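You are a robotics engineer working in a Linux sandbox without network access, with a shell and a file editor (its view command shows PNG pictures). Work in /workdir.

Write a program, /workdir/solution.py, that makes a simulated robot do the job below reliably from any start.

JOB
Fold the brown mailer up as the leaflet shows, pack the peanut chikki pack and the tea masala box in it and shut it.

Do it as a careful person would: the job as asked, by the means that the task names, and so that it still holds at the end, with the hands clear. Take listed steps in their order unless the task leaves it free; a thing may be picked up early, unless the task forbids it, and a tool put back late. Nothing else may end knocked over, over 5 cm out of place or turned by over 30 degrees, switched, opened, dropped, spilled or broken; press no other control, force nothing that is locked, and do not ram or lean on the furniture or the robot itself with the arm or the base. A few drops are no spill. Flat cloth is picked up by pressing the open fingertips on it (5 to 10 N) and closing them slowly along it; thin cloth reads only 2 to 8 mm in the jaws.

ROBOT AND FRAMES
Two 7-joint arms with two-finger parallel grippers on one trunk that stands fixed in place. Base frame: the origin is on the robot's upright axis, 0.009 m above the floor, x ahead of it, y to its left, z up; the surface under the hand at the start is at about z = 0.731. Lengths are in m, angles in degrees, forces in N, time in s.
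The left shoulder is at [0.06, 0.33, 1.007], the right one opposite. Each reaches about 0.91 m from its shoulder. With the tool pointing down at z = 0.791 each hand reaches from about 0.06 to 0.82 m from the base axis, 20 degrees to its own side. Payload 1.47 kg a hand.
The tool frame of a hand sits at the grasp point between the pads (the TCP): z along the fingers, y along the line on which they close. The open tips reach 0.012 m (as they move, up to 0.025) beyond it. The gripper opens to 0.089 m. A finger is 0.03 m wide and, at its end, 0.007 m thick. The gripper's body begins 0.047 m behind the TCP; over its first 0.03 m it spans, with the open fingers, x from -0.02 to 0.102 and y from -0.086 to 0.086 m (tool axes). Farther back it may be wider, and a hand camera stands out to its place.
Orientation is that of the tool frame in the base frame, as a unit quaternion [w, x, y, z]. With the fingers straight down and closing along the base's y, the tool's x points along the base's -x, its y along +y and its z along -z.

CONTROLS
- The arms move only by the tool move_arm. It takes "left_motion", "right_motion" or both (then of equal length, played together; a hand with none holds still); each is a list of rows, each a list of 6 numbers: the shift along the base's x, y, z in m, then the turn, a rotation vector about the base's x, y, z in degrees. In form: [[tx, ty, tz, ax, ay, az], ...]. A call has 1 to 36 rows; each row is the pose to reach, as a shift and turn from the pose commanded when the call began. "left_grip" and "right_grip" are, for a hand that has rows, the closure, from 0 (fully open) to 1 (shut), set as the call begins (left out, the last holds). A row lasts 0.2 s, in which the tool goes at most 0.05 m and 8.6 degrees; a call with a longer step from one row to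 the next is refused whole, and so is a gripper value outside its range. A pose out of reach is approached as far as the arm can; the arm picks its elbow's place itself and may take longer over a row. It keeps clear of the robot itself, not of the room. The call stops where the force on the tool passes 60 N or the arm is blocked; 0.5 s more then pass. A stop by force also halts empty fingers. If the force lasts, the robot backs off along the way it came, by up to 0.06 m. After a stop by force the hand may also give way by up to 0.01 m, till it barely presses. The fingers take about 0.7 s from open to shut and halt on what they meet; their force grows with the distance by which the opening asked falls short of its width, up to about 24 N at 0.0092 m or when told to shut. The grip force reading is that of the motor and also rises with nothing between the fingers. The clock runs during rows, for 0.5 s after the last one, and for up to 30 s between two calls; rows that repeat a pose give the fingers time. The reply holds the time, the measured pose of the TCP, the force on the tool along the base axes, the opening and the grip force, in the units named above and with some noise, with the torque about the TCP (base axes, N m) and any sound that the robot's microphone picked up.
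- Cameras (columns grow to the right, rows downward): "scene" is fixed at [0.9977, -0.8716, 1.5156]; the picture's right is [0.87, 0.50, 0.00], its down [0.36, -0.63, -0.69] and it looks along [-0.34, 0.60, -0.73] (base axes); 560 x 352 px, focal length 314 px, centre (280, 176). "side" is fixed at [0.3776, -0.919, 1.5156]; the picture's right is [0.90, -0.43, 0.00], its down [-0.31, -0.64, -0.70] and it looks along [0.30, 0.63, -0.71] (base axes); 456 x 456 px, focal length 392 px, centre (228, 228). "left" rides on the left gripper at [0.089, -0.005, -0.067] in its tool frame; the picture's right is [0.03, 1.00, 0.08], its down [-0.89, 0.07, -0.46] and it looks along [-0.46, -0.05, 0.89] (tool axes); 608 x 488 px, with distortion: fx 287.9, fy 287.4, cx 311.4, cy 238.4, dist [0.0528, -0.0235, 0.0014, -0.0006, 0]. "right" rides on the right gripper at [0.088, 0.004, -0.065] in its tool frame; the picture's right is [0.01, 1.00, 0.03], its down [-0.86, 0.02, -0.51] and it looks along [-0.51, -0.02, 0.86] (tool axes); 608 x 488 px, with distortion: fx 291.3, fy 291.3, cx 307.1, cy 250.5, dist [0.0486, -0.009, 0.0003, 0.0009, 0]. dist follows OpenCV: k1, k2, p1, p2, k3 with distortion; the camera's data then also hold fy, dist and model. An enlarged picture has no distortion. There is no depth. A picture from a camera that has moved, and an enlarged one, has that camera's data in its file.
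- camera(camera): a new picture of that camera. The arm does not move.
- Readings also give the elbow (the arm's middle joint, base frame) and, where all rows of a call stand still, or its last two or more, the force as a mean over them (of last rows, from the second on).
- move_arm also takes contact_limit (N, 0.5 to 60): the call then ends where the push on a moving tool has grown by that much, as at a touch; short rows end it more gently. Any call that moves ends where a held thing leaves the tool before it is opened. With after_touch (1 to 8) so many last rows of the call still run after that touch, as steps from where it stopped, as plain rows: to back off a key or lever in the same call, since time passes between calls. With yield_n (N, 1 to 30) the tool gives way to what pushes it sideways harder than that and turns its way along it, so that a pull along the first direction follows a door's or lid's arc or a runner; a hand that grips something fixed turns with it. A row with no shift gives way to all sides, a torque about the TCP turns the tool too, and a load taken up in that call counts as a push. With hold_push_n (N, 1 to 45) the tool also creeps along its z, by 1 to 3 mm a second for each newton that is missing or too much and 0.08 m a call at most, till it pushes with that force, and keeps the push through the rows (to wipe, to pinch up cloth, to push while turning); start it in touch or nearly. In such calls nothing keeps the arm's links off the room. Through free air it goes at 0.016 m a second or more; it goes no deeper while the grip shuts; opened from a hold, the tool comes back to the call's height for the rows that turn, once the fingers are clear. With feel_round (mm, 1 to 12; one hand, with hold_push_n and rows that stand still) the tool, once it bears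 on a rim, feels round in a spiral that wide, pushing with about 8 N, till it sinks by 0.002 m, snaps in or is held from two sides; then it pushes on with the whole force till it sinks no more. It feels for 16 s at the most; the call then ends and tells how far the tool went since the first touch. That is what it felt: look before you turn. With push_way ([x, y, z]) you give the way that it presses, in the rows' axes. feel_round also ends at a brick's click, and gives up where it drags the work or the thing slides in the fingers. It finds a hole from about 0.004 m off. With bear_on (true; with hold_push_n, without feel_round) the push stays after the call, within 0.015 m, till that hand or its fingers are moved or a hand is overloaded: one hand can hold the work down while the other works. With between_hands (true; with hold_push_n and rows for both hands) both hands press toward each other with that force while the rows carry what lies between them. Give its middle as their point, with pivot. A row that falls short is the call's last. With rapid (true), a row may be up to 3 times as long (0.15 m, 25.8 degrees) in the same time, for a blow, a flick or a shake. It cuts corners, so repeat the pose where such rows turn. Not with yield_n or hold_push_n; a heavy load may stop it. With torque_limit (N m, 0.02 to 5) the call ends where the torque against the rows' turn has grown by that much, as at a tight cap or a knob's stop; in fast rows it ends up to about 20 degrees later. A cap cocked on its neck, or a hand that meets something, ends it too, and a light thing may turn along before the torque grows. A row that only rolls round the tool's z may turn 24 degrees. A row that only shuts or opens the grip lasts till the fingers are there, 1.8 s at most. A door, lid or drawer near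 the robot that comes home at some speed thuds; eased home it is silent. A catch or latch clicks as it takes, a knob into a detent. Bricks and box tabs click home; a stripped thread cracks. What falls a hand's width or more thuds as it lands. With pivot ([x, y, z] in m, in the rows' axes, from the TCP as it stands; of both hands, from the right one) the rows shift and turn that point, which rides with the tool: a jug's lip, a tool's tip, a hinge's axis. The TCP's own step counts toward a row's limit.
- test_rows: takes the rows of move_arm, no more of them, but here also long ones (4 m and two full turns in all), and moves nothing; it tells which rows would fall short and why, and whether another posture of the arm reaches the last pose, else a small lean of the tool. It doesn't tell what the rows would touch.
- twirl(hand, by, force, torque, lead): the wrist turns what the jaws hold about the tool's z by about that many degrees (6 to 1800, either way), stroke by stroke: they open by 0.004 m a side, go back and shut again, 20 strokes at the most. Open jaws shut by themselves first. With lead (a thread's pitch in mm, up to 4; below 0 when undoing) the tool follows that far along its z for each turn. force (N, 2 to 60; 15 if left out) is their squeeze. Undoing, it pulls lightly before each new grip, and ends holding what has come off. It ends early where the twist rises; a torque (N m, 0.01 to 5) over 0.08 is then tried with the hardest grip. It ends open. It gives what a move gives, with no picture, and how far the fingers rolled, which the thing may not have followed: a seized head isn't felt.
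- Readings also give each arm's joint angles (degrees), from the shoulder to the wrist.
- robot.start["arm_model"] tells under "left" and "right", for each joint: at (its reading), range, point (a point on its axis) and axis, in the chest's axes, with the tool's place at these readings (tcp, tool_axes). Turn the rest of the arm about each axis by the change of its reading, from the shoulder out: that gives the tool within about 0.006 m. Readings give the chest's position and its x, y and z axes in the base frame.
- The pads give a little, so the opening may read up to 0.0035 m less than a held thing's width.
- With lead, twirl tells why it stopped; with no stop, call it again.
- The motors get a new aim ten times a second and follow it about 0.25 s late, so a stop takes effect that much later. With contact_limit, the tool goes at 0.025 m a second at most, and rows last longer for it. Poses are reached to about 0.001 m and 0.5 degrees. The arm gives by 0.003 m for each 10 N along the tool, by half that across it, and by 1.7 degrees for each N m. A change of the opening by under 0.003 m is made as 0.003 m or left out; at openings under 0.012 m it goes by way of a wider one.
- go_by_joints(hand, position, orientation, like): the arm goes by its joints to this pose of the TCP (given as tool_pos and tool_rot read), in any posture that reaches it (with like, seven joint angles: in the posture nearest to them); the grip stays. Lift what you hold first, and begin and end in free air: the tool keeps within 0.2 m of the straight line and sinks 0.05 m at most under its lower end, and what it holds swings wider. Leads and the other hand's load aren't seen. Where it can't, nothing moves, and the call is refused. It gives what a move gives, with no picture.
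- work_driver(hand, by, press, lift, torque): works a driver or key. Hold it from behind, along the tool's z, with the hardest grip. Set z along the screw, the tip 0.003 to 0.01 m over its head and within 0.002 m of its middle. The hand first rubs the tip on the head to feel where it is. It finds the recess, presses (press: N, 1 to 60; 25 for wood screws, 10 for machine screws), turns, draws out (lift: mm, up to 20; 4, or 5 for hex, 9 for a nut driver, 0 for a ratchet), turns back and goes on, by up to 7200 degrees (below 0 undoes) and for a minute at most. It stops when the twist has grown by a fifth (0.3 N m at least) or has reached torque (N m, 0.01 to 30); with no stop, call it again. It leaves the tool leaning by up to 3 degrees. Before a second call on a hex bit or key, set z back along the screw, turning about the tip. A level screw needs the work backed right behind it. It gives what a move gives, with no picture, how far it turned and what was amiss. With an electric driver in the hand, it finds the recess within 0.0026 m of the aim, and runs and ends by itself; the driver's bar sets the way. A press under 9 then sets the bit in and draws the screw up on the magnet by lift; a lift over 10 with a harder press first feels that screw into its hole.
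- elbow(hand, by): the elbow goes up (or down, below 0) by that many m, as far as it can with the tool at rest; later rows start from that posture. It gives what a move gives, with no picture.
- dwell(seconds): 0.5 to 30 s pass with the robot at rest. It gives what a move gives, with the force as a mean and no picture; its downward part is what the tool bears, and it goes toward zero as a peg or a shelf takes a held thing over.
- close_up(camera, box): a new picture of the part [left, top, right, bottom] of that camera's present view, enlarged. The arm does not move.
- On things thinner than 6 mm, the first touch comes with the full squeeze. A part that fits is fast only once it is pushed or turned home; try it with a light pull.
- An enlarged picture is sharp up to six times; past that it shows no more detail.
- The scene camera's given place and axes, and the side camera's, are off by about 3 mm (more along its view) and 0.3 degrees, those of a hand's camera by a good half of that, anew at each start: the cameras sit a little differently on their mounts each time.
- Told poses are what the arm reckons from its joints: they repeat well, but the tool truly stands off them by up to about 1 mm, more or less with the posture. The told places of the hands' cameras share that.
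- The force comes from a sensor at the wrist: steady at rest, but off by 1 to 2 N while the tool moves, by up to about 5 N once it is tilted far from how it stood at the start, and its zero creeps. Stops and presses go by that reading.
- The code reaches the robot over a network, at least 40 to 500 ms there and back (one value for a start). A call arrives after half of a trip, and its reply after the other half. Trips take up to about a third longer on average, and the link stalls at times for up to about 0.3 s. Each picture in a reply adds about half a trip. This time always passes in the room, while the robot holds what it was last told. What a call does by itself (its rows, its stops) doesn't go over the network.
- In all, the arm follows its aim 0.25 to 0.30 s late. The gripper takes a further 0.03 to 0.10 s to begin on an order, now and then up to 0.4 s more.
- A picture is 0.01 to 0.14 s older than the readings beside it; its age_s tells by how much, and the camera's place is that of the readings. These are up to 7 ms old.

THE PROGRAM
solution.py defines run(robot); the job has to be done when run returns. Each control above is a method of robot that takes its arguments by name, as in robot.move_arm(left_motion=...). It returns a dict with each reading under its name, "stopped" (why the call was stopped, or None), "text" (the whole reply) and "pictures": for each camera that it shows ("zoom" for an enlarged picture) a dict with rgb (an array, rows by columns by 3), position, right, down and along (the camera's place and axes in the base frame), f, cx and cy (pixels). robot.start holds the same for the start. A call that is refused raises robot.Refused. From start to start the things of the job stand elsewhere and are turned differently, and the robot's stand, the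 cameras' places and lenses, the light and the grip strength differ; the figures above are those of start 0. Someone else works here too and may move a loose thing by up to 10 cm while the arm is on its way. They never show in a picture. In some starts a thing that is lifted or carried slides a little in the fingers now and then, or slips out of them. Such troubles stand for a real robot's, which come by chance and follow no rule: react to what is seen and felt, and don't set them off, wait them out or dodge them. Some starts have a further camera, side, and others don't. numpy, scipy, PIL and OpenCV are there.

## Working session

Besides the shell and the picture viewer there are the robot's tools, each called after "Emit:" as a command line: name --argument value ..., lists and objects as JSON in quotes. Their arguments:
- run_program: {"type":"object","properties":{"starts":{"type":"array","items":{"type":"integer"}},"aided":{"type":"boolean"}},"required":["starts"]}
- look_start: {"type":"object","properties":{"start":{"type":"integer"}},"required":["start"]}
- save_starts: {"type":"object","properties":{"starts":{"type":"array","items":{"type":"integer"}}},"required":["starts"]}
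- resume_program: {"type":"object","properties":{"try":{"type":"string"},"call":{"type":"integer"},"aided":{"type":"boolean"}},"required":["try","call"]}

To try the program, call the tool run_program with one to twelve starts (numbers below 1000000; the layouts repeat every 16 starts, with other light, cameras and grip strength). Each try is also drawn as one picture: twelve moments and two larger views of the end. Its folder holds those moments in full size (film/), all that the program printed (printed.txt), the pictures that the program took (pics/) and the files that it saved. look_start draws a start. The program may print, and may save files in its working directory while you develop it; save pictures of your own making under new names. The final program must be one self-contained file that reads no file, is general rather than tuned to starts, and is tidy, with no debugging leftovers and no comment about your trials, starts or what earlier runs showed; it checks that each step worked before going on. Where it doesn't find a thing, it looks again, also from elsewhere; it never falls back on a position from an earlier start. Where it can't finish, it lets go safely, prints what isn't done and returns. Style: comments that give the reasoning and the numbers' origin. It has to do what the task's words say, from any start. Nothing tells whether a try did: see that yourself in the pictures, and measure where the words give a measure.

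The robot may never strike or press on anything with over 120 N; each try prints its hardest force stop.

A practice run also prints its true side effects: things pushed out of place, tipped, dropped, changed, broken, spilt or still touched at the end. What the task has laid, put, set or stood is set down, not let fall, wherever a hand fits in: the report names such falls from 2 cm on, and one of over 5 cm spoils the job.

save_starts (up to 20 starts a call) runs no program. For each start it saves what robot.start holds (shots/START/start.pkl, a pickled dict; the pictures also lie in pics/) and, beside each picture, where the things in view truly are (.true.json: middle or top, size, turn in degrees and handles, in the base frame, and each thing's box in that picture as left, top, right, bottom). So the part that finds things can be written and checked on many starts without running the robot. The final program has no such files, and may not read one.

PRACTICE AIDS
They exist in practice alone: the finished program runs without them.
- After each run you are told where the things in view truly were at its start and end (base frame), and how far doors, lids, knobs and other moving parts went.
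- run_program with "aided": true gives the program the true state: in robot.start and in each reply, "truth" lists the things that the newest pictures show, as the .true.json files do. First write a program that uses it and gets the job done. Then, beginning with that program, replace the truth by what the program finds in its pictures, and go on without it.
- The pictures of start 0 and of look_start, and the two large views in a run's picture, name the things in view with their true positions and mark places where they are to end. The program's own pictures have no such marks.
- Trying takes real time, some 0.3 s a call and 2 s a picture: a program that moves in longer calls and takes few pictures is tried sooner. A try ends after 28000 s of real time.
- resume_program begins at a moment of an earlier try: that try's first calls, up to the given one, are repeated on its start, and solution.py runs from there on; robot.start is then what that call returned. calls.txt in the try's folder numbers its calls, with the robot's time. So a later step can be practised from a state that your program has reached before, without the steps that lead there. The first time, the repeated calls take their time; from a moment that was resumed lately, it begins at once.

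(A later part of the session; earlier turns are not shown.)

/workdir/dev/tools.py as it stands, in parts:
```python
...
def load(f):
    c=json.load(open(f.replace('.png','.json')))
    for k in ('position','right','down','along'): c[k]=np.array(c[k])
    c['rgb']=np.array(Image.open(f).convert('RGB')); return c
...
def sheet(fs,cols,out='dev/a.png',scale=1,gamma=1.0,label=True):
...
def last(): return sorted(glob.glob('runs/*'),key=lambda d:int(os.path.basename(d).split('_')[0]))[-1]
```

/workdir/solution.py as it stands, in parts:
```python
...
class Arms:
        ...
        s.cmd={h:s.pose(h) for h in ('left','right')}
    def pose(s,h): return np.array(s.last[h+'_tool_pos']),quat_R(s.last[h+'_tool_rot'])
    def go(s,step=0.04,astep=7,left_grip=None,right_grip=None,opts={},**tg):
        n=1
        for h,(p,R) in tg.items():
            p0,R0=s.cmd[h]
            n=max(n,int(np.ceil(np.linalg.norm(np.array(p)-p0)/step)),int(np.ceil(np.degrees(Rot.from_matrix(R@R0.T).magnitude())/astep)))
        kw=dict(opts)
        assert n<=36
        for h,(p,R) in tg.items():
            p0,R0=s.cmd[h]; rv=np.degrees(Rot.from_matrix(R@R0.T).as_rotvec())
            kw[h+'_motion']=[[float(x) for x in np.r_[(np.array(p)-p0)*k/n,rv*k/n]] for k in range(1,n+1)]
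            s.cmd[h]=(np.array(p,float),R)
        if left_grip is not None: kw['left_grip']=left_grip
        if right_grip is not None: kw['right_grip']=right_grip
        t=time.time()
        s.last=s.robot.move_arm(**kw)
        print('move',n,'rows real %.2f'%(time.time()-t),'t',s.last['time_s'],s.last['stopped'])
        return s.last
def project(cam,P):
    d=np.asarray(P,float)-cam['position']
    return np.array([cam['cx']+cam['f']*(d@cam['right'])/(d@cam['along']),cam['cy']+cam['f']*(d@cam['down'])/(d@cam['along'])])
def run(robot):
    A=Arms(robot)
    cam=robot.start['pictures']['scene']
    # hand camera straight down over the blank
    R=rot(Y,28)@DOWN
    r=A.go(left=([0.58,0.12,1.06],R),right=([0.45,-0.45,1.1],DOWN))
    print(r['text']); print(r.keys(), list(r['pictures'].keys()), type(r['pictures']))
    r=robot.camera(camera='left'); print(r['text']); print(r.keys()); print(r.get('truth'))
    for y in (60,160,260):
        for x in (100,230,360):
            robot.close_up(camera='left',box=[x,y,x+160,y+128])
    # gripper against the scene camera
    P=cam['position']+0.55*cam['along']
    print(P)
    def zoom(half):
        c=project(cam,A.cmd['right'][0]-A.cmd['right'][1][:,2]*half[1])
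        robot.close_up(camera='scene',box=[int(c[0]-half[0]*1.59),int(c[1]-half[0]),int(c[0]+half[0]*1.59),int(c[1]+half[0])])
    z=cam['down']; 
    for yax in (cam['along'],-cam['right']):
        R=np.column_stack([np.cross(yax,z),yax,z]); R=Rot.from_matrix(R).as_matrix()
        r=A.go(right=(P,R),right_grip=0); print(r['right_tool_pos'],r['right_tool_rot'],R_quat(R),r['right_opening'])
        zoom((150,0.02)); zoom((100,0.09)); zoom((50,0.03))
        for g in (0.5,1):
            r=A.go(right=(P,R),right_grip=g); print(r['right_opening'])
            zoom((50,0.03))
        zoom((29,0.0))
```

View /workdir/dev/blank.png

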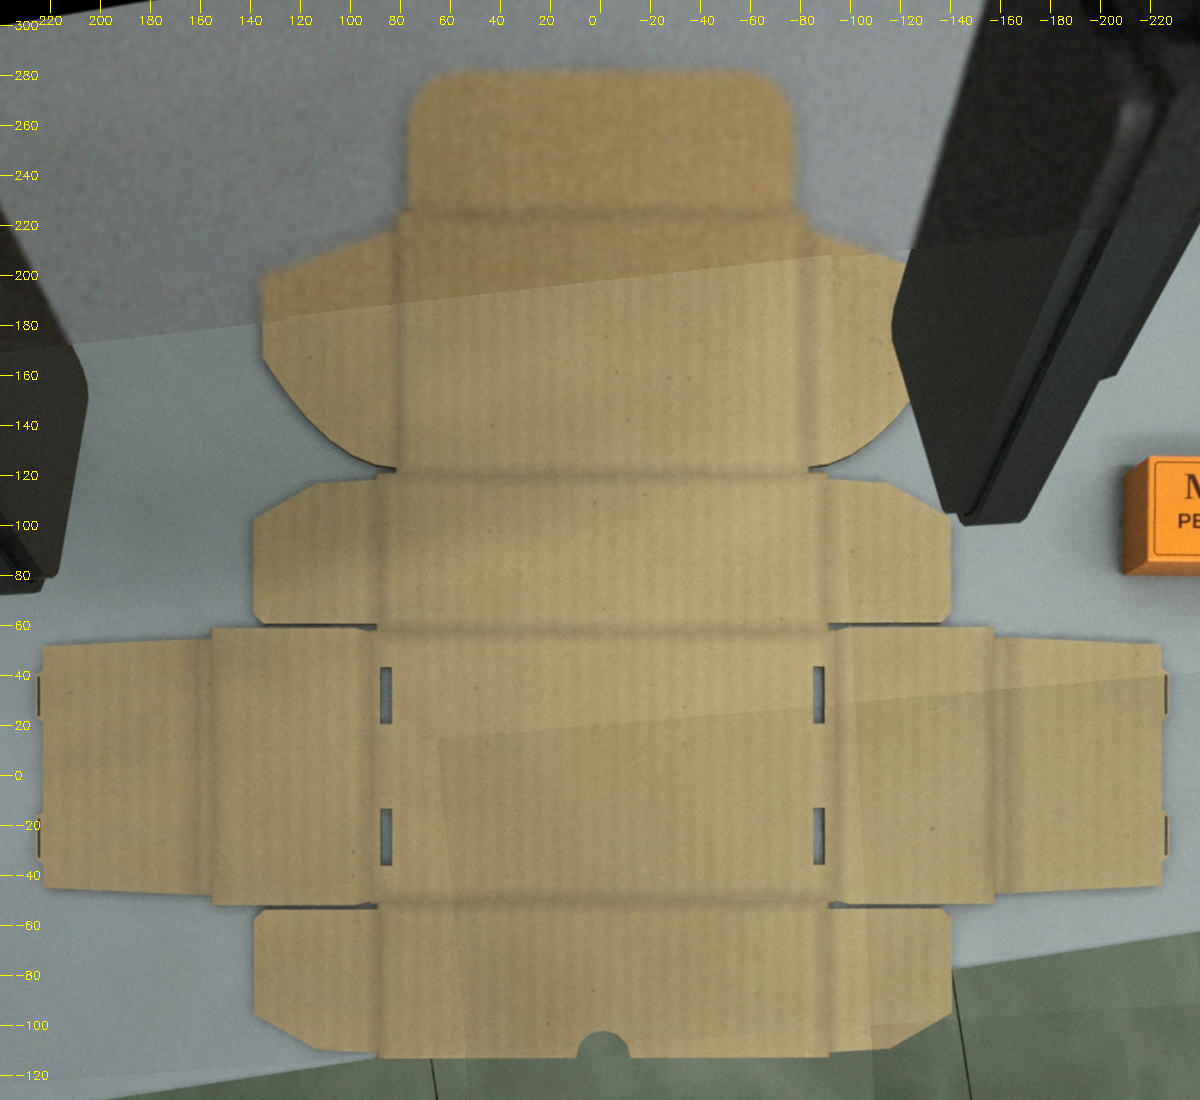

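View /workdir/dev/a.png

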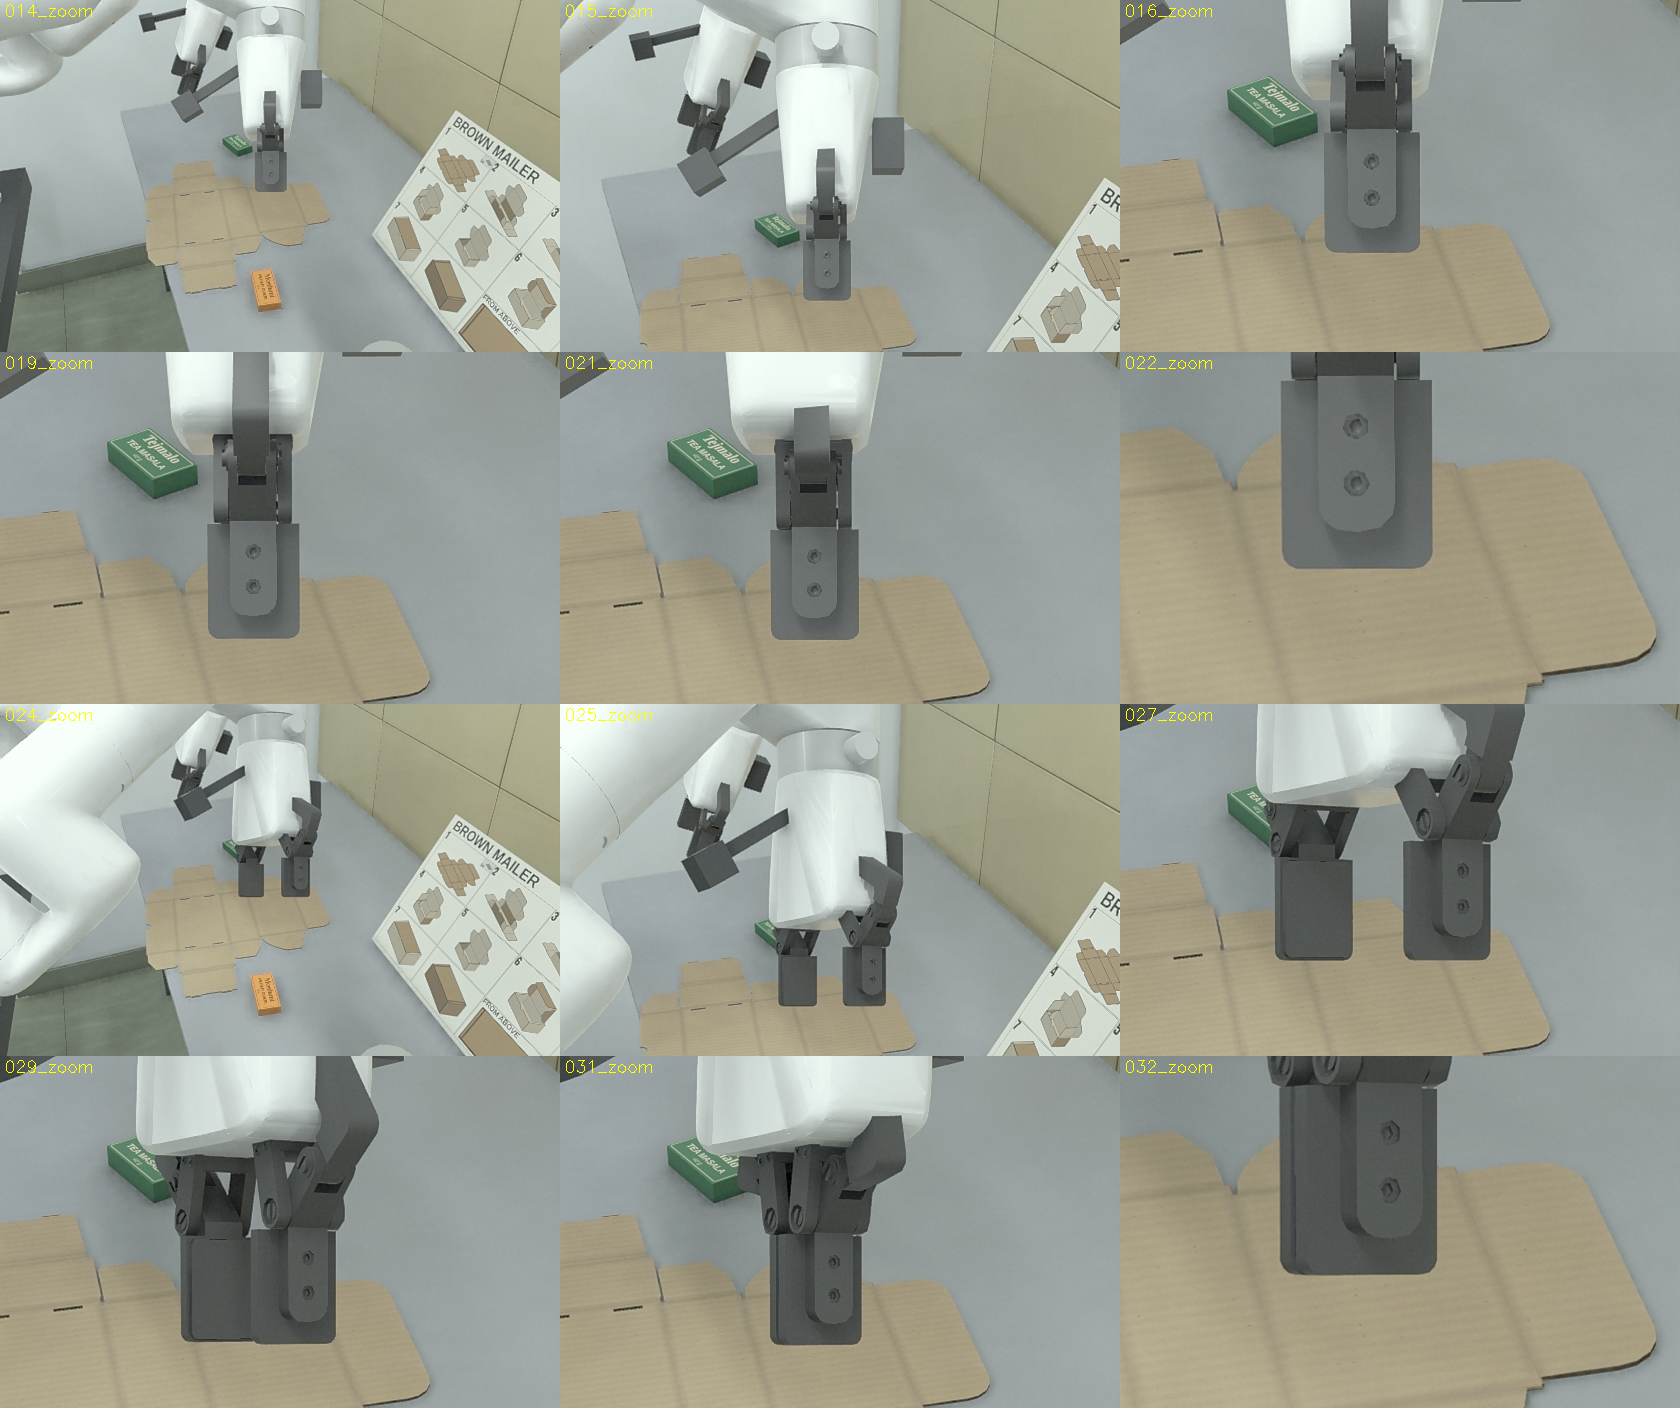

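```bash
cd /workdir; (MUJOCO_GL=osmesa python3 -c "
import mujoco
m=mujoco.MjModel.from_xml_string('<mujoco><worldbody><geom size=\"1\"/></worldbody></mujoco>')
r=mujoco.Renderer(m); print('osmesa ok')" 2>&1 | tail -1; MUJOCO_GL=egl python3 -c "
import mujoco
m=mujoco.MjModel.from_xml_string('<mujoco><worldbody><geom size=\"1\"/></worldbody></mujoco>')
r=mujoco.Renderer(m); print('egl ok')" 2>&1 | tail -1)
cat > dev/lib0.py <<'EOF'
import time, pickle
import numpy as np
from scipy.spatial.transform import Rotation as Rot, Slerp
np.set_printoptions(precision=1,suppress=True,linewidth=200)
def quat_R(q): return Rot.from_quat([q[1],q[2],q[3],q[0]]).as_matrix()
def R_quat(R):
    q=Rot.from_matrix(R).as_quat(); return [float(q[3]),float(q[0]),float(q[1]),float(q[2])]
def rot(axis,deg):
    a=np.asarray(axis,float); return Rot.from_rotvec(a/np.linalg.norm(a)*np.radians(deg)).as_matrix()
DOWN=np.diag([-1.,1,-1])
X,Y,Z=np.eye(3)
def sind(a): return np.sin(np.radians(a))
def cosd(a): return np.cos(np.radians(a))
def down(yaw):
    "tool down, camera towards yaw"
    return rot(Z,yaw-180)@DOWN
def tipz(opening):
    y=35.465-(88.9-opening)/2
    return 59.1+np.sqrt(55.0**2-y*y)+61-150
LOG=open('log.txt','w')
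def log(*a): print(*a,file=LOG,flush=True)
class Arms:
    "poses in the mailer frame, mm"
    def __init__(s,robot):
        s.robot=robot; s.last=robot.start
        if 'left_tool_pos' not in s.last: s.last=robot.dwell(seconds=0.5)
        s.O=np.zeros(3); s.M=np.eye(3)
        s.cmd={h:s.raw(h) for h in ('left','right')}
    def raw(s,h): return np.array(s.last[h+'_tool_pos'])*1000,quat_R(s.last[h+'_tool_rot'])
    def loc(s,pr): return s.M.T@(pr[0]-s.O),s.M.T@pr[1]
    def glob(s,pr): return s.O+s.M@np.array(pr[0],float),s.M@pr[1]
    def pose(s,h): return s.loc(s.raw(h))
    def aim(s,h): return s.loc(s.cmd[h])
    def force(s,h): return s.M.T@np.array(s.last[h+'_ft_force'])
    def truth(s,cams=('scene',)):
        th={}
        for c in cams:
            for t in s.robot.camera(camera=c)['truth']: th[t['name'].replace('brown mailer ','')]=t
        s.th=th
        short=lambda n:''.join(w[0] for w in n.split())
        m=th.get('brown mailer')
        log('   TRUTH',' '.join('%s=%.0f'%(short(n),t['now']) for n,t in sorted(th.items()) if 'now' in t and abs(t['now'])>0.6),'| base',(s.M.T@(np.array(m['centre'])*1000-s.O),m['yaw'],m['tilt']) if m else None)
        return th
    def frame_from_truth(s,truth):
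        th={t['name'].replace('brown mailer ',''):t for t in truth}
        ref={'front wall':(-54,0),'back wall':(54,0),'left outer wall':(0,93),'right outer wall':(0,-93)}
        if all(abs(t.get('now',0))<1 for t in truth):
            ref.update({'left wall top':(0,156),'right wall top':(0,-156),'left inner wall':(0,163.3),'right inner wall':(0,-163.3),'lid':(117,0)})
        a=np.array([ref[n] for n in ref if n in th]+[(0,0)],float); b=np.array([th[n]['pivot'][:2] for n in ref if n in th]+[th['brown mailer']['centre'][:2]])*1000
        za=a@[1,1j]; zb=b@[1,1j]; q=((zb-zb.mean())*np.conj(za-za.mean())).sum(); q/=abs(q); o=zb.mean()-q*za.mean()
        m=th['brown mailer']; z=(m['foot_top_z'][0]+m['foot_top_z'][1]+m['centre'][2])/3*1000-1.5
        s.O=np.array([o.real,o.imag,z]); s.M=rot(Z,np.degrees(np.angle(q))); log('frame',s.O,np.degrees(np.angle(q)))
    def go(s,step=40,astep=7,lg=None,rg=None,hold=0,tag='',**kw):
        tg={h:kw.pop(h) for h in ('left','right') if h in kw}
        tg={h:([w] if isinstance(w,tuple) else w) for h,w in tg.items()}
        tg={h:[s.cmd[h]]+[s.glob(x) for x in w] for h,w in tg.items()}
        rows={h:[] for h in tg}
        for i in range(len(next(iter(tg.values())))-1):
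            n=1
            for h,w in tg.items():
                n=max(n,int(np.ceil(np.linalg.norm(w[i+1][0]-w[i][0])/step-1e-6)),int(np.ceil(np.degrees(Rot.from_matrix(w[i+1][1]@w[i][1].T).magnitude())/astep-1e-6)))
            for h,w in tg.items():
                rv=Rot.from_matrix(w[i+1][1]@w[i][1].T).as_rotvec()
                rows[h]+=[(w[i][0]+(w[i+1][0]-w[i][0])*k/n,Rot.from_rotvec(rv*k/n).as_matrix()@w[i][1]) for k in range(1,n+1)]
        for h in rows: rows[h]+=[rows[h][-1]]*hold
        N=len(next(iter(rows.values())))
        for a in range(0,N,36):
            k=dict(kw)
            for h in rows:
                p0,R0=s.cmd[h]
                k[h+'_motion']=[[float(x) for x in np.r_[(p-p0)/1000,np.degrees(Rot.from_matrix(R@R0.T).as_rotvec())]] for p,R in rows[h][a:a+36]]
            if a==0 and lg is not None: k['left_grip']=float(np.clip(1-lg/88.9,0,1))
            if a==0 and rg is not None: k['right_grip']=float(np.clip(1-rg/88.9,0,1))
            s.last=s.robot.move_arm(**k)
            for h in rows: s.cmd[h]=rows[h][a:a+36][-1]
            short=[l for l in s.last['text'].split('\n') if not l.startswith(('time_s','left_','right_','chest','left joints','right joints'))]
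            if s.last['stopped'] or any('out of reach' in l for l in short):
                for h in rows: s.cmd[h]=s.raw(h)
            s.report(tag,rows,short)
            if s.last['stopped']: break
        return s.last
    def report(s,tag,hands,extra=''):
        log('#%d'%s.robot._n,tag,'t%.0f'%s.last['time_s'],*['%s %s F%s o%.1f'%(h[0],s.pose(h)[0],s.force(h),s.last[h+'_opening']*1000) for h in hands],extra or '')
    def joints(s,h,pr,like=None):
        p,R=s.glob(pr); k={} if like is None else {'like':[float(x) for x in like]}
        s.last=s.robot.go_by_joints(hand=h,position=[float(x) for x in p/1000],orientation=R_quat(R),**k)
        s.cmd[h]=(p,R); s.report('joints',[h],s.last[h+'_joint angles'])
    def zoom(s,camera,P,half):
        cam=s.cams[camera]; d=(s.O+s.M@np.array(P,float))/1000-cam['position']; w=d@cam['along']
        c=np.array([cam['cx']+cam['f']*(d@cam['right'])/w,cam['cy']+cam['f']*(d@cam['down'])/w]); H,W=cam['rgb'].shape[:2]
        r=half/1000*cam['f']/w; rx=r*W/H
        b=[max(0,int(c[0]-rx)),max(0,int(c[1]-r)),min(W,int(c[0]+rx)),min(H,int(c[1]+r))]
        return s.robot.close_up(camera=camera,box=b)
def at(point,R,local):
    "TCP pose that puts the tool point local at point"
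    return np.array(point,float)-R@np.array(local,float),R
EOF
cat > dev/exp.py <<'EOF'
def run(robot):
    A=Arms(robot); A.frame_from_truth(robot.start['truth']); A.cams=robot.start['pictures']
    RL=rot(X,-20)@down(90); RR=down(-90)
    A.joints('left',([0,100,200],RL),[20,0,0,100,0,90,-90])
    A.joints('right',([-130,-60,200],RR),[20,0,0,100,0,90,90])
    T=tipz(0)
    A.go(left=at([25,80,12],RL,[15,0,T]),right=at([-130,-50,20],RR,[0,-7,T]),lg=0,rg=0)
    A.go(left=at([25,80,-3],RL,[15,0,T]),step=1,contact_limit=3,tag='touch')
    A.go(left=A.aim('left'),hold=8,hold_push_n=15,bear_on=True,tag='bear')
    A.zoom('scene',[-100,-50,60],120)
    # the right finger's back (tool -y is +u)
    log(RR)
    P=lambda u,w: at([u,-50,w],RR,[0,-7,T])
    A.go(right=P(-123,0.5),hold=2)
    A.go(right=P(-112,0.5),step=0.7,contact_limit=3,tag='edge')
    u0=A.aim('right')[0][0]+7; log('edge at',u0)
    A.go(right=A.aim('right'),hold=3,tag='still')
    L=-54-u0
    arc=lambda a,r=L: P(-54-r*cosd(a),0.5+r*sind(a))
    A.go(right=[arc(a) for a in (2,4,6,9,12,16,20)],hold=3,tag='20'); A.truth()
    A.go(right=[arc(a) for a in (25,30,35,40,45)],hold=3,tag='45'); A.truth()
    A.zoom('scene',[-100,-50,40],70)
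    A.go(right=P(-135,45),hold=3); A.truth()
    for top in (70,90,110,130,150):
        r=45
        arc=lambda a: P(-54-r*cosd(a)-1.5*sind(a),1.5+r*sind(a)-1.5*cosd(a))
        if top<90: w=[P(-135,5),P(-110,15),P(-54-63*cosd(top)-1.5,45)]
        else: w=[P(-135,15),P(-110,25),P(-75,45)]+[arc(a) for a in range(90,top+1,10)]
        A.go(right=w,step=10,hold=3,tag='to %d'%top); A.truth()
        p=A.aim('right')[0]
        A.go(right=[P(p[0]+7-30,70),P(-135,70)],step=20,hold=3); A.truth()
    robot.dwell(seconds=20); A.truth()
EOF
cat > dev/mk.sh <<'EOF'
cd /workdir; cat dev/lib0.py dev/exp.py > solution.py; python3 -m py_compile solution.py
EOF
cat > dev/log.sh <<'EOF'
cd /workdir; d=$(ls -d runs/* | sort -t/ -k2 -n | tail -1); echo $d; cat $d/log.txt | cut -c1-${1:-400}; tail -5 $d/printed.txt | cut -c1-300; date
EOF
sh dev/mk.sh
```

```text
AttributeError: 'NoneType' object has no attribute 'glGetError'
AttributeError: 'NoneType' object has no attribute 'eglQueryString'
```

Emit:
run_program --starts '[2]' --aided true

```text
start 2: the program crashed; ended at 3 s after 2 calls; force stops 0; side effects: none; picture: runs/004_start2/film.png
truly, at the start (base frame, m): brown mailer middle [0.557, 0.119, 0.751], turned -94.0 degrees; peanut chikki pack middle [0.634, -0.141, 0.759], turned -95.0 degrees; brown mailer inside top [0.561, 0.119, 0.753], turned -94.0 degrees; tea masala box middle [0.699, 0.386, 0.76], turned -72.0 degrees; brown mailer right front ear middle [0.464, 0.012, 0.751], turned to -0.0 degrees (shut 90.0, open 0.0); brown mailer right inner wall middle [0.542, -0.074, 0.751], turned to 0.0 degrees (shut 90.0, open 0.0); brown mailer right wall top middle [0.545, -0.04, 0.751], turned to 0.0 degrees (shut 90.0, open 0.0);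 brown mailer right outer wall middle [0.547, -0.005, 0.751], turned to -0.0 degrees (shut 90.0, open 0.0); brown mailer front wall middle [0.472, 0.126, 0.751], turned to -0.0 degrees (shut 90.0, open 0.0); brown mailer right back ear middle [0.632, 0.0, 0.751], turned to 0.0 degrees (shut 90.0, open 0.0); brown mailer left front ear middle [0.481, 0.239, 0.751], turned to -0.0 degrees (shut 90.0, open 0.0); brown mailer left inner wall middle [0.571, 0.313, 0.751], turned to 0.0 degrees (shut 90.0, open 0.0); brown mailer left wall top middle [0.568, 0.279, 0.751], turned to 0.0 degrees (shut 90.0, open 0.0); brown mailer left outer wall middle [0.566, 0.244, 0.751], turned to -0.0 degrees (shut 90.0, open 0.0); brown mailer back wall middle [0.642, 0.113, 0.751], turned to -0.0 degrees (shut 90.0, open 0.0); brown mailer right lid wing middle [0.718, 0.002, 0.751], turned to 0.0 degrees (shut 90.0, open 0.0)
truly, at the end (base frame, m): brown mailer middle [0.557, 0.119, 0.751], turned -94.0 degrees; peanut chikki pack middle [0.634, -0.141, 0.759], turned -95.0 degrees; brown mailer inside top [0.561, 0.119, 0.753], turned -94.0 degrees; tea masala box middle [0.699, 0.386, 0.76], turned -72.0 degrees; brown mailer left outer wall middle [0.566, 0.244, 0.751], turned to -0.0 degrees (shut 90.0, open 0.0); brown mailer left wall top middle [0.568, 0.279, 0.751], turned to 0.0 degrees (shut 90.0, open 0.0); brown mailer left front ear middle [0.481, 0.239, 0.751], turned to -0.0 degrees (shut 90.0, open 0.0); brown mailer left back ear middle [0.649, 0.226, 0.751], turned to 0.0 degrees (shut 90.0, open 0.0); brown mailer left inner wall middle [0.571, 0.313, 0.751], turned to 0.0 degrees (shut 90.0, open 0.0); brown mailer front wall middle [0.472, 0.126, 0.751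], turned to -0.0 degrees (shut 90.0, open 0.0); brown mailer back wall middle [0.642, 0.113, 0.751], turned to -0.0 degrees (shut 90.0, open 0.0); brown mailer left lid wing middle [0.734, 0.212, 0.751], turned to 0.0 degrees (shut 90.0, open 0.0); brown mailer lid middle [0.726, 0.107, 0.751], turned to -0.0 degrees (shut 90.0, open 0.0); brown mailer right front ear middle [0.464, 0.012, 0.751], turned to -0.0 degrees (shut 90.0, open 0.0); brown mailer right outer wall middle [0.547, -0.005, 0.751], turned to -0.0 degrees (shut 90.0, open 0.0); brown mailer right inner wall middle [0.542, -0.074, 0.751], turned to 0.0 degrees (shut 90.0, open 0.0)
truly, parts that move: brown mailer right front ear turns from 90 (shut) to 0 (open) degrees: -0 at the start, -0 to -0 on the way, -0 at the end; brown mailer right inner wall turns from 90 (shut) to 0 (open) degrees: 0 at the start, 0 to 0 on the way, 0 at the end; brown mailer right wall top turns from 90 (shut) to 0 (open) degrees: 0 at the start, 0 to 0 on the way, 0 at the end; brown mailer right outer wall turns from 90 (shut) to 0 (open) degrees: -0 at the start, -0 to -0 on the way, -0 at the end; brown mailer front wall turns from 90 (shut) to 0 (open) degrees: -0 at the start, -0 to -0 on the way, -0 at the end; brown mailer right back ear turns from 90 (shut) to 0 (open) degrees: 0 at the start, 0 to 0 on the way, 0 at the end; brown mailer left front ear turns from 90 (shut) to 0 (open) degrees: -0 at the start, -0 to -0 on the way, -0 at the end; brown mailer left inner wall turns from 90 (shut) to 0 (open) degrees: 0 at the start, 0 to 0 on the way, 0 at the end
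Traceback (most recent call last):
  File "solution.py", line 101, in run
    A.joints('right',([-130,-60,200],RR),[20,0,0,100,0,90,90])
    ~~~~~~~~^^^^^^^^^^^^^^^^^^^^^^^^^^^^^^^^^^^^^^^^^^^^^^^^^^
  File "solution.py", line 86, in joints
    s.last=s.robot.go_by_joints(hand=h,position=[float(x) for x in p/1000],orientation=R_quat(R),**k)
           ~~~~~~~~~~~~~~~~~~~~^^^^^^^^^^^^^^^^^^^^^^^^^^^^^^^^^^^^^^^^^^^^^^^^^^^^^^^^^^^^^^^^^^^^^^
Refused: it found no way there; nothing moved
```

```bash
sh /workdir/dev/log.sh
```

```text
runs/004_start2
frame [556.6 119.1 749.8] -4.266312638914611
#2 joints t3 l [ -0.1  99.7 199.1] F[ 0.6 -0.1 -0.2] o88.7 [-109.9, -62.1, 80.5, 104.7, 76.0, 104.3, 50.4]
           ~~~~~~~~~~~~^^
Refused: it found no way there; nothing moved
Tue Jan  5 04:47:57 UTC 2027
```

```bash
cd /workdir; python3 -c "
import pickle,numpy as np
for s in range(16):
    d=pickle.load(open('shots/%d/start.pkl'%s,'rb'))
    print(s,d['left_joint angles'],d['left_tool_pos'],d['right_joint angles'],d['right_tool_pos'],d['arm_model']['left']['point'][0])
"; cat runs/004_start2/calls.txt
```

```text
0 [49.9, -13.8, -23.0, 122.3, -5.7, 70.5, -150.6] [0.4347, 0.159, 1.0145] [97.5, -28.6, -75.3, 111.2, -28.4, 78.3, -149.7] [0.5123, -0.268, 1.0208] [0.06, 0.33, 0.0]
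1 [46.7, -9.4, -18.3, 119.1, -3.2, 69.8, -150.2] [0.4433, 0.1335, 1.0122] [66.6, -17.6, -38.4, 124.8, -11.6, 69.6, -146.4] [0.4317, -0.1671, 1.0038] [0.06, 0.33, 0.0]
2 [-49.1, -36.7, 35.7, 125.1, 20.4, 86.3, 159.4] [0.396, 0.3266, 1.0713] [30.5, 1.4, 4.3, 103.5, -0.1, 75.1, -145.2] [0.4596, -0.0528, 1.0387] [0.06, 0.33, 0.0]
3 [-37.7, -15.4, -5.5, 118.8, -1.5, 76.5, 137.3] [0.348, 0.6083, 1.0521] [108.6, -34.0, -82.8, 108.1, -34.3, 78.8, -145.2] [0.5337, -0.2568, 1.0041] [0.06, 0.33, 0.0]
4 [49.8, -16.7, -11.7, 116.8, -3.3, 79.6, -140.8] [0.3793, 0.0981, 1.0698] [105.0, -53.9, -74.3, 117.7, -51.2, 85.4, -133.9] [0.5029, -0.275, 0.9652] [0.06, 0.33, 0.0]
5 [72.6, -24.1, -42.2, 120.6, -16.3, 78.2, -143.6] [0.4245, 0.1852, 1.0462] [65.6, -20.3, -35.9, 116.4, -11.9, 80.5, -146.6] [0.4275, -0.1778, 1.0677] [0.06, 0.33, 0.0]
6 [52.2, -16.3, -24.7, 114.9, -7.0, 80.0, -150.4] [0.4308, 0.17, 1.0714] [65.6, -14.0, -35.2, 114.8, -8.2, 76.9, -147.0] [0.4393, -0.1457, 1.0519] [0.06, 0.33, 0.0]
7 [30.3, -4.5, 0.3, 111.0, 0.0, 73.5, -149.4] [0.4522, 0.0984, 1.0335] [64.7, -29.9, -37.3, 124.9, -17.8, 80.1, -145.5] [0.4069, -0.2213, 1.0493] [0.06, 0.33, 0.0]
8 [-27.4, 8.4, -14.7, 103.5, 2.3, 68.3, 137.2] [0.4496, 0.6695, 0.9883] [98.2, -29.2, -74.9, 117.4, -29.6, 73.1, -145.3] [0.4991, -0.244, 0.9882] [0.06, 0.33, 0.0]
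9 [50.2, -13.8, -22.3, 113.8, -5.3, 79.1, -150.5] [0.4355, 0.1562, 1.0671] [117.5, -44.0, -86.0, 103.3, -44.2, 83.2, -140.4] [0.5595, -0.256, 0.9882] [0.06, 0.33, 0.0]
10 [50.6, -14.4, -23.0, 116.3, -5.8, 77.1, -150.5] [0.4347, 0.1594, 1.0544] [65.7, -16.5, -35.8, 116.1, -9.8, 77.6, -146.7] [0.4343, -0.1588, 1.054] [0.06, 0.33, 0.0]
11 [48.1, -11.8, -20.5, 120.3, -4.4, 70.8, -150.5] [0.439, 0.1477, 1.018] [-29.0, 8.3, -14.5, 103.4, 2.2, 68.6, 135.8] [0.4396, -0.6795, 0.99] [0.06, 0.33, 0.0]
12 [51.2, -15.2, -23.8, 116.3, -6.2, 77.6, -150.4] [0.4336, 0.1634, 1.0585] [65.9, -21.2, -37.3, 121.8, -13.1, 75.7, -146.2] [0.4259, -0.1814, 1.0368] [0.06, 0.33, 0.0]
13 [-40.7, -15.3, 3.1, 115.7, 0.8, 79.6, 142.2] [0.3792, 0.5717, 1.0709] [90.1, -39.6, -50.1, 117.4, -29.3, 90.5, -132.8] [0.4126, -0.21, 1.078] [0.06, 0.33, 0.0]
14 [125.9, -40.6, -92.5, 99.8, -41.2, 80.9, -139.4] [0.5708, 0.2195, 0.9852] [102.4, -21.9, -69.2, 114.6, -21.4, 74.7, -139.6] [0.4691, -0.1544, 1.0176] [0.06, 0.33, 0.0]
15 [124.6, -47.0, -92.5, 93.0, -47.1, 86.1, -144.9] [0.6028, 0.2826, 0.9875] [65.5, -17.8, -35.4, 114.1, -10.3, 80.8, -146.9] [0.432, -0.1658, 1.0725] [0.06, 0.33, 0.0]
1 3.0 s go_by_joints
```

View /workdir/runs/004_start2/film.png

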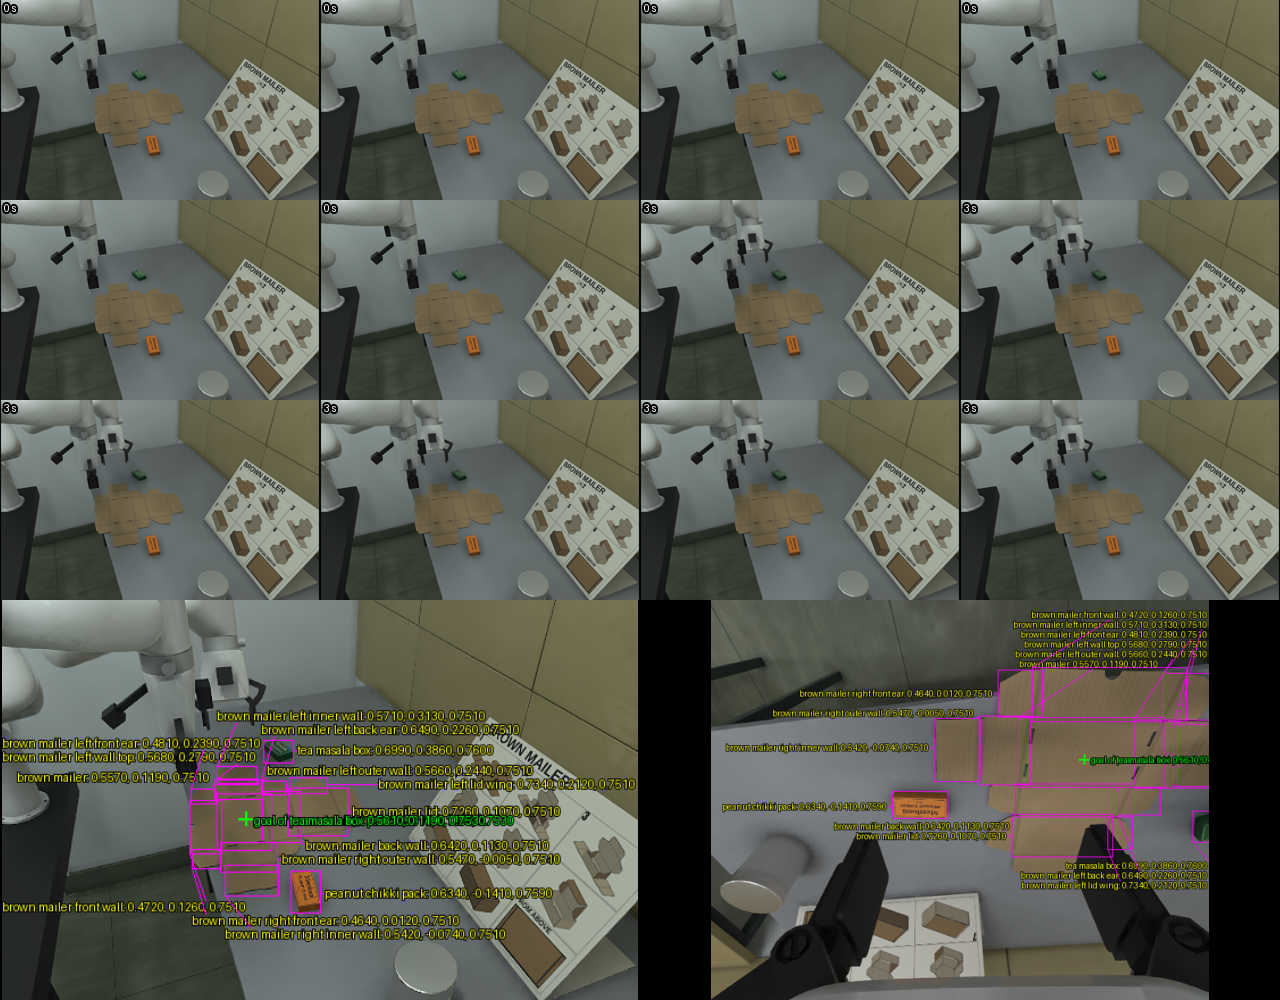

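```bash
cd /workdir; cat >> dev/lib0.py <<'EOF'
class Kin:
    def __init__(s,m,chest=(0,0,1007)):
        s.at=np.array(m['at']); s.rng=np.array(m['range']); s.pt=np.array(m['point'])*1000+chest
        s.ax=np.array(m['axis']); s.ax/=np.linalg.norm(s.ax,axis=1)[:,None]
        s.tcp=np.array(m['tcp'])*1000+chest; s.R=Rot.from_matrix(np.array(m['tool_axes']).T).as_matrix()
    def fk(s,q):
        Rs=Rot.from_rotvec(s.ax*np.radians(np.array(q)-s.at)[:,None]).as_matrix()
        R=np.eye(3); t=np.zeros(3); pts=[]; axs=[]
        for i in range(7):
            pts.append(R@s.pt[i]+t); axs.append(R@s.ax[i])
            t=t+R@(s.pt[i]-Rs[i]@s.pt[i]); R=R@Rs[i]
        return R@s.tcp+t,R@s.R,np.array(pts),np.array(axs)
    def ik(s,p,R,q,rest=None,it=60):
        q=np.array(q,float)
        for k in range(it):
            p0,R0,pts,axs=s.fk(q)
            e=np.r_[(p-p0)/300,Rot.from_matrix(R@R0.T).as_rotvec()]
            J=np.vstack([np.cross(axs,p0-pts).T/300,axs.T])
            Ji=J.T@np.linalg.inv(J@J.T+1e-4*np.eye(6))
            d=Ji@e
            if rest is not None and k<it-10:
                g=np.zeros(7); g[2]=np.radians(rest-q[2])
                d+=0.5*(np.eye(7)-Ji@J)@g
            d*=min(1,0.3/(np.abs(d).max()+1e-9))
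            q=np.clip(q+np.degrees(d),s.rng[:,0]+2,s.rng[:,1]-2)
            if np.abs(d).max()<1e-4: break
        return q,np.linalg.norm(e)*300
EOF
python3 - <<'EOF'
import re
s=open('/workdir/dev/exp.py').read()
a=s.index("    A.joints('left'"); b=s.index("    T=tipz(0)")
s=s[:a]+'''    for h,sg in (('left',1),('right',-1)):
        K=Kin(robot.start['arm_model'][h]); pr=(np.array([480,sg*300,1030.]),down(sg*90))
        q,e=K.ik(*pr,[0,0,0,100,0,90,90],rest=0); log(q,e)
        A.joints(h,A.loc(pr),q)
    A.go(left=([0,100,150],RL),right=([-130,-60,150],RR),tag='above'); log(A.last['left_joint angles'],A.last['right_joint angles'])
'''+s[b:]
open('/workdir/dev/exp.py','w').write(s)
EOF
sh dev/mk.sh
```

```text
(no output)
```

Emit:
run_program --starts '[2]' --aided true

```text
start 2: the program ran to its end; ended at 92 s after 39 calls; force stops 0; side effects: parcel is still touched; picture: runs/005_start2/film.png
truly, at the start (base frame, m): brown mailer middle [0.557, 0.119, 0.751], turned -94.0 degrees; peanut chikki pack middle [0.634, -0.141, 0.759], turned -95.0 degrees; brown mailer inside top [0.561, 0.119, 0.753], turned -94.0 degrees; tea masala box middle [0.699, 0.386, 0.76], turned -72.0 degrees; brown mailer right front ear middle [0.464, 0.012, 0.751], turned to -0.0 degrees (shut 90.0, open 0.0); brown mailer right inner wall middle [0.542, -0.074, 0.751], turned to 0.0 degrees (shut 90.0, open 0.0); brown mailer right wall top middle [0.545, -0.04, 0.751], turned to 0.0 degrees (shut 90.0, open 0.0); brown mailer right outer wall middle [0.547, -0.005, 0.751], turned to -0.0 degrees (shut 90.0, open 0.0); brown mailer front wall middle [0.472, 0.126, 0.751], turned to -0.0 degrees (shut 90.0, open 0.0); brown mailer right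 back ear middle [0.632, 0.0, 0.751], turned to 0.0 degrees (shut 90.0, open 0.0); brown mailer left front ear middle [0.481, 0.239, 0.751], turned to -0.0 degrees (shut 90.0, open 0.0); brown mailer left inner wall middle [0.571, 0.313, 0.751], turned to 0.0 degrees (shut 90.0, open 0.0); brown mailer left wall top middle [0.568, 0.279, 0.751], turned to 0.0 degrees (shut 90.0, open 0.0); brown mailer left outer wall middle [0.566, 0.244, 0.751], turned to -0.0 degrees (shut 90.0, open 0.0); brown mailer back wall middle [0.642, 0.113, 0.751], turned to -0.0 degrees (shut 90.0, open 0.0); brown mailer right lid wing middle [0.718, 0.002, 0.751], turned to 0.0 degrees (shut 90.0, open 0.0)
truly, at the end (base frame, m): brown mailer middle [0.558, 0.118, 0.751], turned -94.0 degrees; peanut chikki pack middle [0.634, -0.141, 0.759], turned -95.0 degrees; brown mailer inside top [0.562, 0.117, 0.753], turned -94.0 degrees; tea masala box middle [0.699, 0.386, 0.76], turned -72.0 degrees; brown mailer left outer wall middle [0.568, 0.242, 0.751], turned to 0.0 degrees (shut 90.0, open 0.0); brown mailer left back ear middle [0.651, 0.225, 0.751], turned to 0.0 degrees (shut 90.0, open 0.0); brown mailer left wall top middle [0.571, 0.277, 0.751], turned to -0.0 degrees (shut 90.0, open 0.0); brown mailer back wall middle [0.644, 0.111, 0.751], turned to 0.0 degrees (shut 90.0, open 0.0); brown mailer front wall middle [0.473, 0.124, 0.751], turned to -0.0 degrees (shut 90.0, open 0.0); brown mailer left front ear middle [0.483, 0.238, 0.751], turned to 0.0 degrees (shut 90.0, open 0.0); brown mailer left inner wall middle [0.573, 0.311, 0.751], turned to -0.0 degrees (shut 90.0, open 0.0); brown mailer right front ear middle [0.466, 0.011, 0.751], turned to 0.0 degrees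 (shut 90.0, open 0.0); brown mailer left lid wing middle [0.735, 0.21, 0.751], turned to 0.0 degrees (shut 90.0, open 0.0); brown mailer lid middle [0.727, 0.105, 0.751], turned to -0.0 degrees (shut 90.0, open 0.0); brown mailer right outer wall middle [0.549, -0.007, 0.751], turned to -0.0 degrees (shut 90.0, open 0.0); brown mailer right back ear middle [0.633, -0.002, 0.751], turned to 0.0 degrees (shut 90.0, open 0.0)
truly, parts that move: brown mailer right front ear turns from 90 (shut) to 0 (open) degrees: -0 at the start, -0 to -0 on the way, 0 at the end; brown mailer right inner wall turns from 90 (shut) to 0 (open) degrees: 0 at the start, 0 to 0 on the way, 0 at the end; brown mailer right wall top turns from 90 (shut) to 0 (open) degrees: 0 at the start, 0 to 0 on the way, 0 at the end; brown mailer right outer wall turns from 90 (shut) to 0 (open) degrees: -0 at the start, -0 to -0 on the way, -0 at the end; brown mailer front wall turns from 90 (shut) to 0 (open) degrees: -0 at the start, -0 to -0 on the way, -0 at the end; brown mailer right back ear turns from 90 (shut) to 0 (open) degrees: 0 at the start, 0 to 0 on the way, 0 at the end; brown mailer left front ear turns from 90 (shut) to 0 (open) degrees: -0 at the start, -0 to -0 on the way, 0 at the end; brown mailer left inner wall turns from 90 (shut) to 0 (open) degrees: 0 at the start, 0 to 0 on the way, -0 at the end
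```

```bash
sh /workdir/dev/log.sh
```

```text
runs/005_start2
frame [556.6 119.1 749.8] -4.266312638914611
[  4.1 -11.1   0.  118.4   0.   72.7  94.1] 3.730343839201845e-06
#2 joints t2 l [-89.5 174.9 279.4] F[ 0.1  0.  -0.1] o88.7 [4.0, -11.0, 0.2, 118.4, -0.2, 72.7, 94.1]
[  4.1 -11.1   0.  118.4   0.   72.7  94.1] 3.720633398315806e-06
#3 joints t8 r [ -45.7 -423.6  280.8] F[0.1 0.  0. ] o88.7 [4.9, -11.3, -0.9, 118.6, 0.0, 72.6, 94.2]
#4 above t11 l [  0.2 100.1 150.2] F[ 0.   0.  -0.2] o88.7 r [-129.9  -60.3  150.6] F[0.1 0.1 0. ] o88.7 
[4.2, 13.0, 1.0, 113.7, 24.0, 55.7, 76.6] [27.8, 18.0, 22.1, 106.7, -8.1, 56.9, 147.4]
#5  t13 l [25.  74.2 40.1] F[ 0.3 -0.1 -0.1] o0.0 r [-136.8  -50.4   44.7] F[0.2 0.1 0.2] o0.0 
#6 touch t16 l [25.3 74.6 31. ] F[0.2 0.  0.6] o0.0 ["stopped in row 13 (left hand): the force on the tool changed by as much as was asked; the commanded pose now lies on the row's line, as far along as the tool got"]
#7 bear t19 l [26.1 73.7 30.5] F[-5.6  3.7 15.9] o0.0 
[[ 0. -1.  0.]
 [-1. -0.  0.]
 [ 0.  0. -1.]]
#9  t20 r [-129.7  -50.7   25.4] F[0.2 0.1 0.1] o0.0 
#10 edge t24 r [-121.9  -49.9   25.9] F[-0.2  0.9  1.4] o0.0 ["stopped in row 13 (right hand): the force on the tool changed by as much as was asked; the commanded pose now lies on the row's line, as far along as the tool got"]
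edge at -114.87988027240311
#11 still t25 r [-121.9  -50.1   25.8] F[-0.   1.4  1.8] o0.0 
#12 20 t28 r [-118.3  -50.4   45.4] F[0.2 0.  0.4] o0.0 
   TRUTH  | base (array([ 0.5, -0.1,  1.2]), -94.0, 0)
#14 45 t30 r [-104.2  -50.7   67.7] F[0.1 0.1 0.1] o0.0 
   TRUTH  | base (array([ 0.5, -1.1,  1.2]), -94.0, 0)
#17  t32 r [-142.   -50.5   68.7] F[0.1 0.1 0.2] o0.0 
   TRUTH  | base (array([ 1.5, -1. ,  1.2]), -94.0, 0)
#19 to 70 t36 r [-84.  -50.7  69.2] F[0.1 0.5 0.3] o0.0 
   TRUTH  | base (array([ 1.5, -1. ,  1.2]), -94.0, 0)
#21  t38 r [-142.   -50.4   94.2] F[0.4 0.2 0.1] o0.0 
   TRUTH  | base (array([ 1.5, -1. ,  1.2]), -94.0, 0)
#23 to 90 t43 r [-62.9 -50.6  70.3] F[0.3 0.  0.3] o0.0 
   TRUTH  | base (array([ 1.5, -1. ,  1.2]), -94.0, 0)
#25  t46 r [-142.2  -50.4   93.6] F[0.1 0.1 0.1] o0.0 
   TRUTH  | base (array([ 1.5, -1. ,  1.2]), -94.0, 0)
#27 to 110 t51 r [-47.2 -50.9  68.6] F[0.1 0.2 0.4] o0.0 
   TRUTH  | base (array([ 1.5, -1. ,  1.2]), -94.0, 0)
#29  t53 r [-142.3  -50.3   93.7] F[0.4 0.2 0.2] o0.0 
   TRUTH  | base (array([ 1.5, -1. ,  1.2]), -94.0, 0)
#31 to 130 t59 r [-33.5 -50.8  61. ] F[-0.1  0.2  0.5] o0.0 
   TRUTH  | base (array([ 1.5, -1. ,  1.2]), -94.0, 0)
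#33  t62 r [-141.9  -51.1   94.3] F[-0.2  0.2  0.3] o0.0 
   TRUTH  | base (array([ 1.5, -1. ,  1.2]), -94.0, 0)
#35 to 150 t68 r [-22.6 -50.6  48.8] F[-0.   0.2  0.1] o0.0 
   TRUTH  | base (array([ 1.5, -1. ,  1.2]), -94.0, 0)
#37  t71 r [-142.5  -50.3   94.3] F[0.3 0.4 0.3] o0.0 
   TRUTH  | base (array([ 1.5, -1. ,  1.2]), -94.0, 0)
   TRUTH  | base (array([ 1.5, -1. ,  1.2]), -94.0, 0)
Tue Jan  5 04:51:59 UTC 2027
```

```bash
cd /workdir; cat > dev/z.py <<'EOF'
import sys; sys.path.insert(0,'/workdir/dev')
from tools import *
import argparse
ap=argparse.ArgumentParser(); ap.add_argument('-d',default=None); ap.add_argument('-p',default='*zoom'); ap.add_argument('-c',type=int,default=3); ap.add_argument('-s',type=float,default=1); ap.add_argument('-g',type=float,default=0.65); ap.add_argument('-n',default=':')
a=ap.parse_args(); os.chdir('/workdir')
d=glob.glob('runs/%03d_*'%int(a.d))[0] if a.d else last()
fs=sorted(sum([glob.glob(d+'/pics/'+p+'.png') for p in a.p.split(',')],[])) if a.p!='film' else sorted(glob.glob(d+'/film/*.png'))
print(len(fs)); fs=[fs[int(i)] for i in a.n.split(',')] if ':' not in a.n else eval('fs[%s]'%a.n)
sheet(fs,min(a.c,len(fs)),scale=a.s,gamma=a.g)
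EOF
python3 dev/z.py
```

```text
2
```

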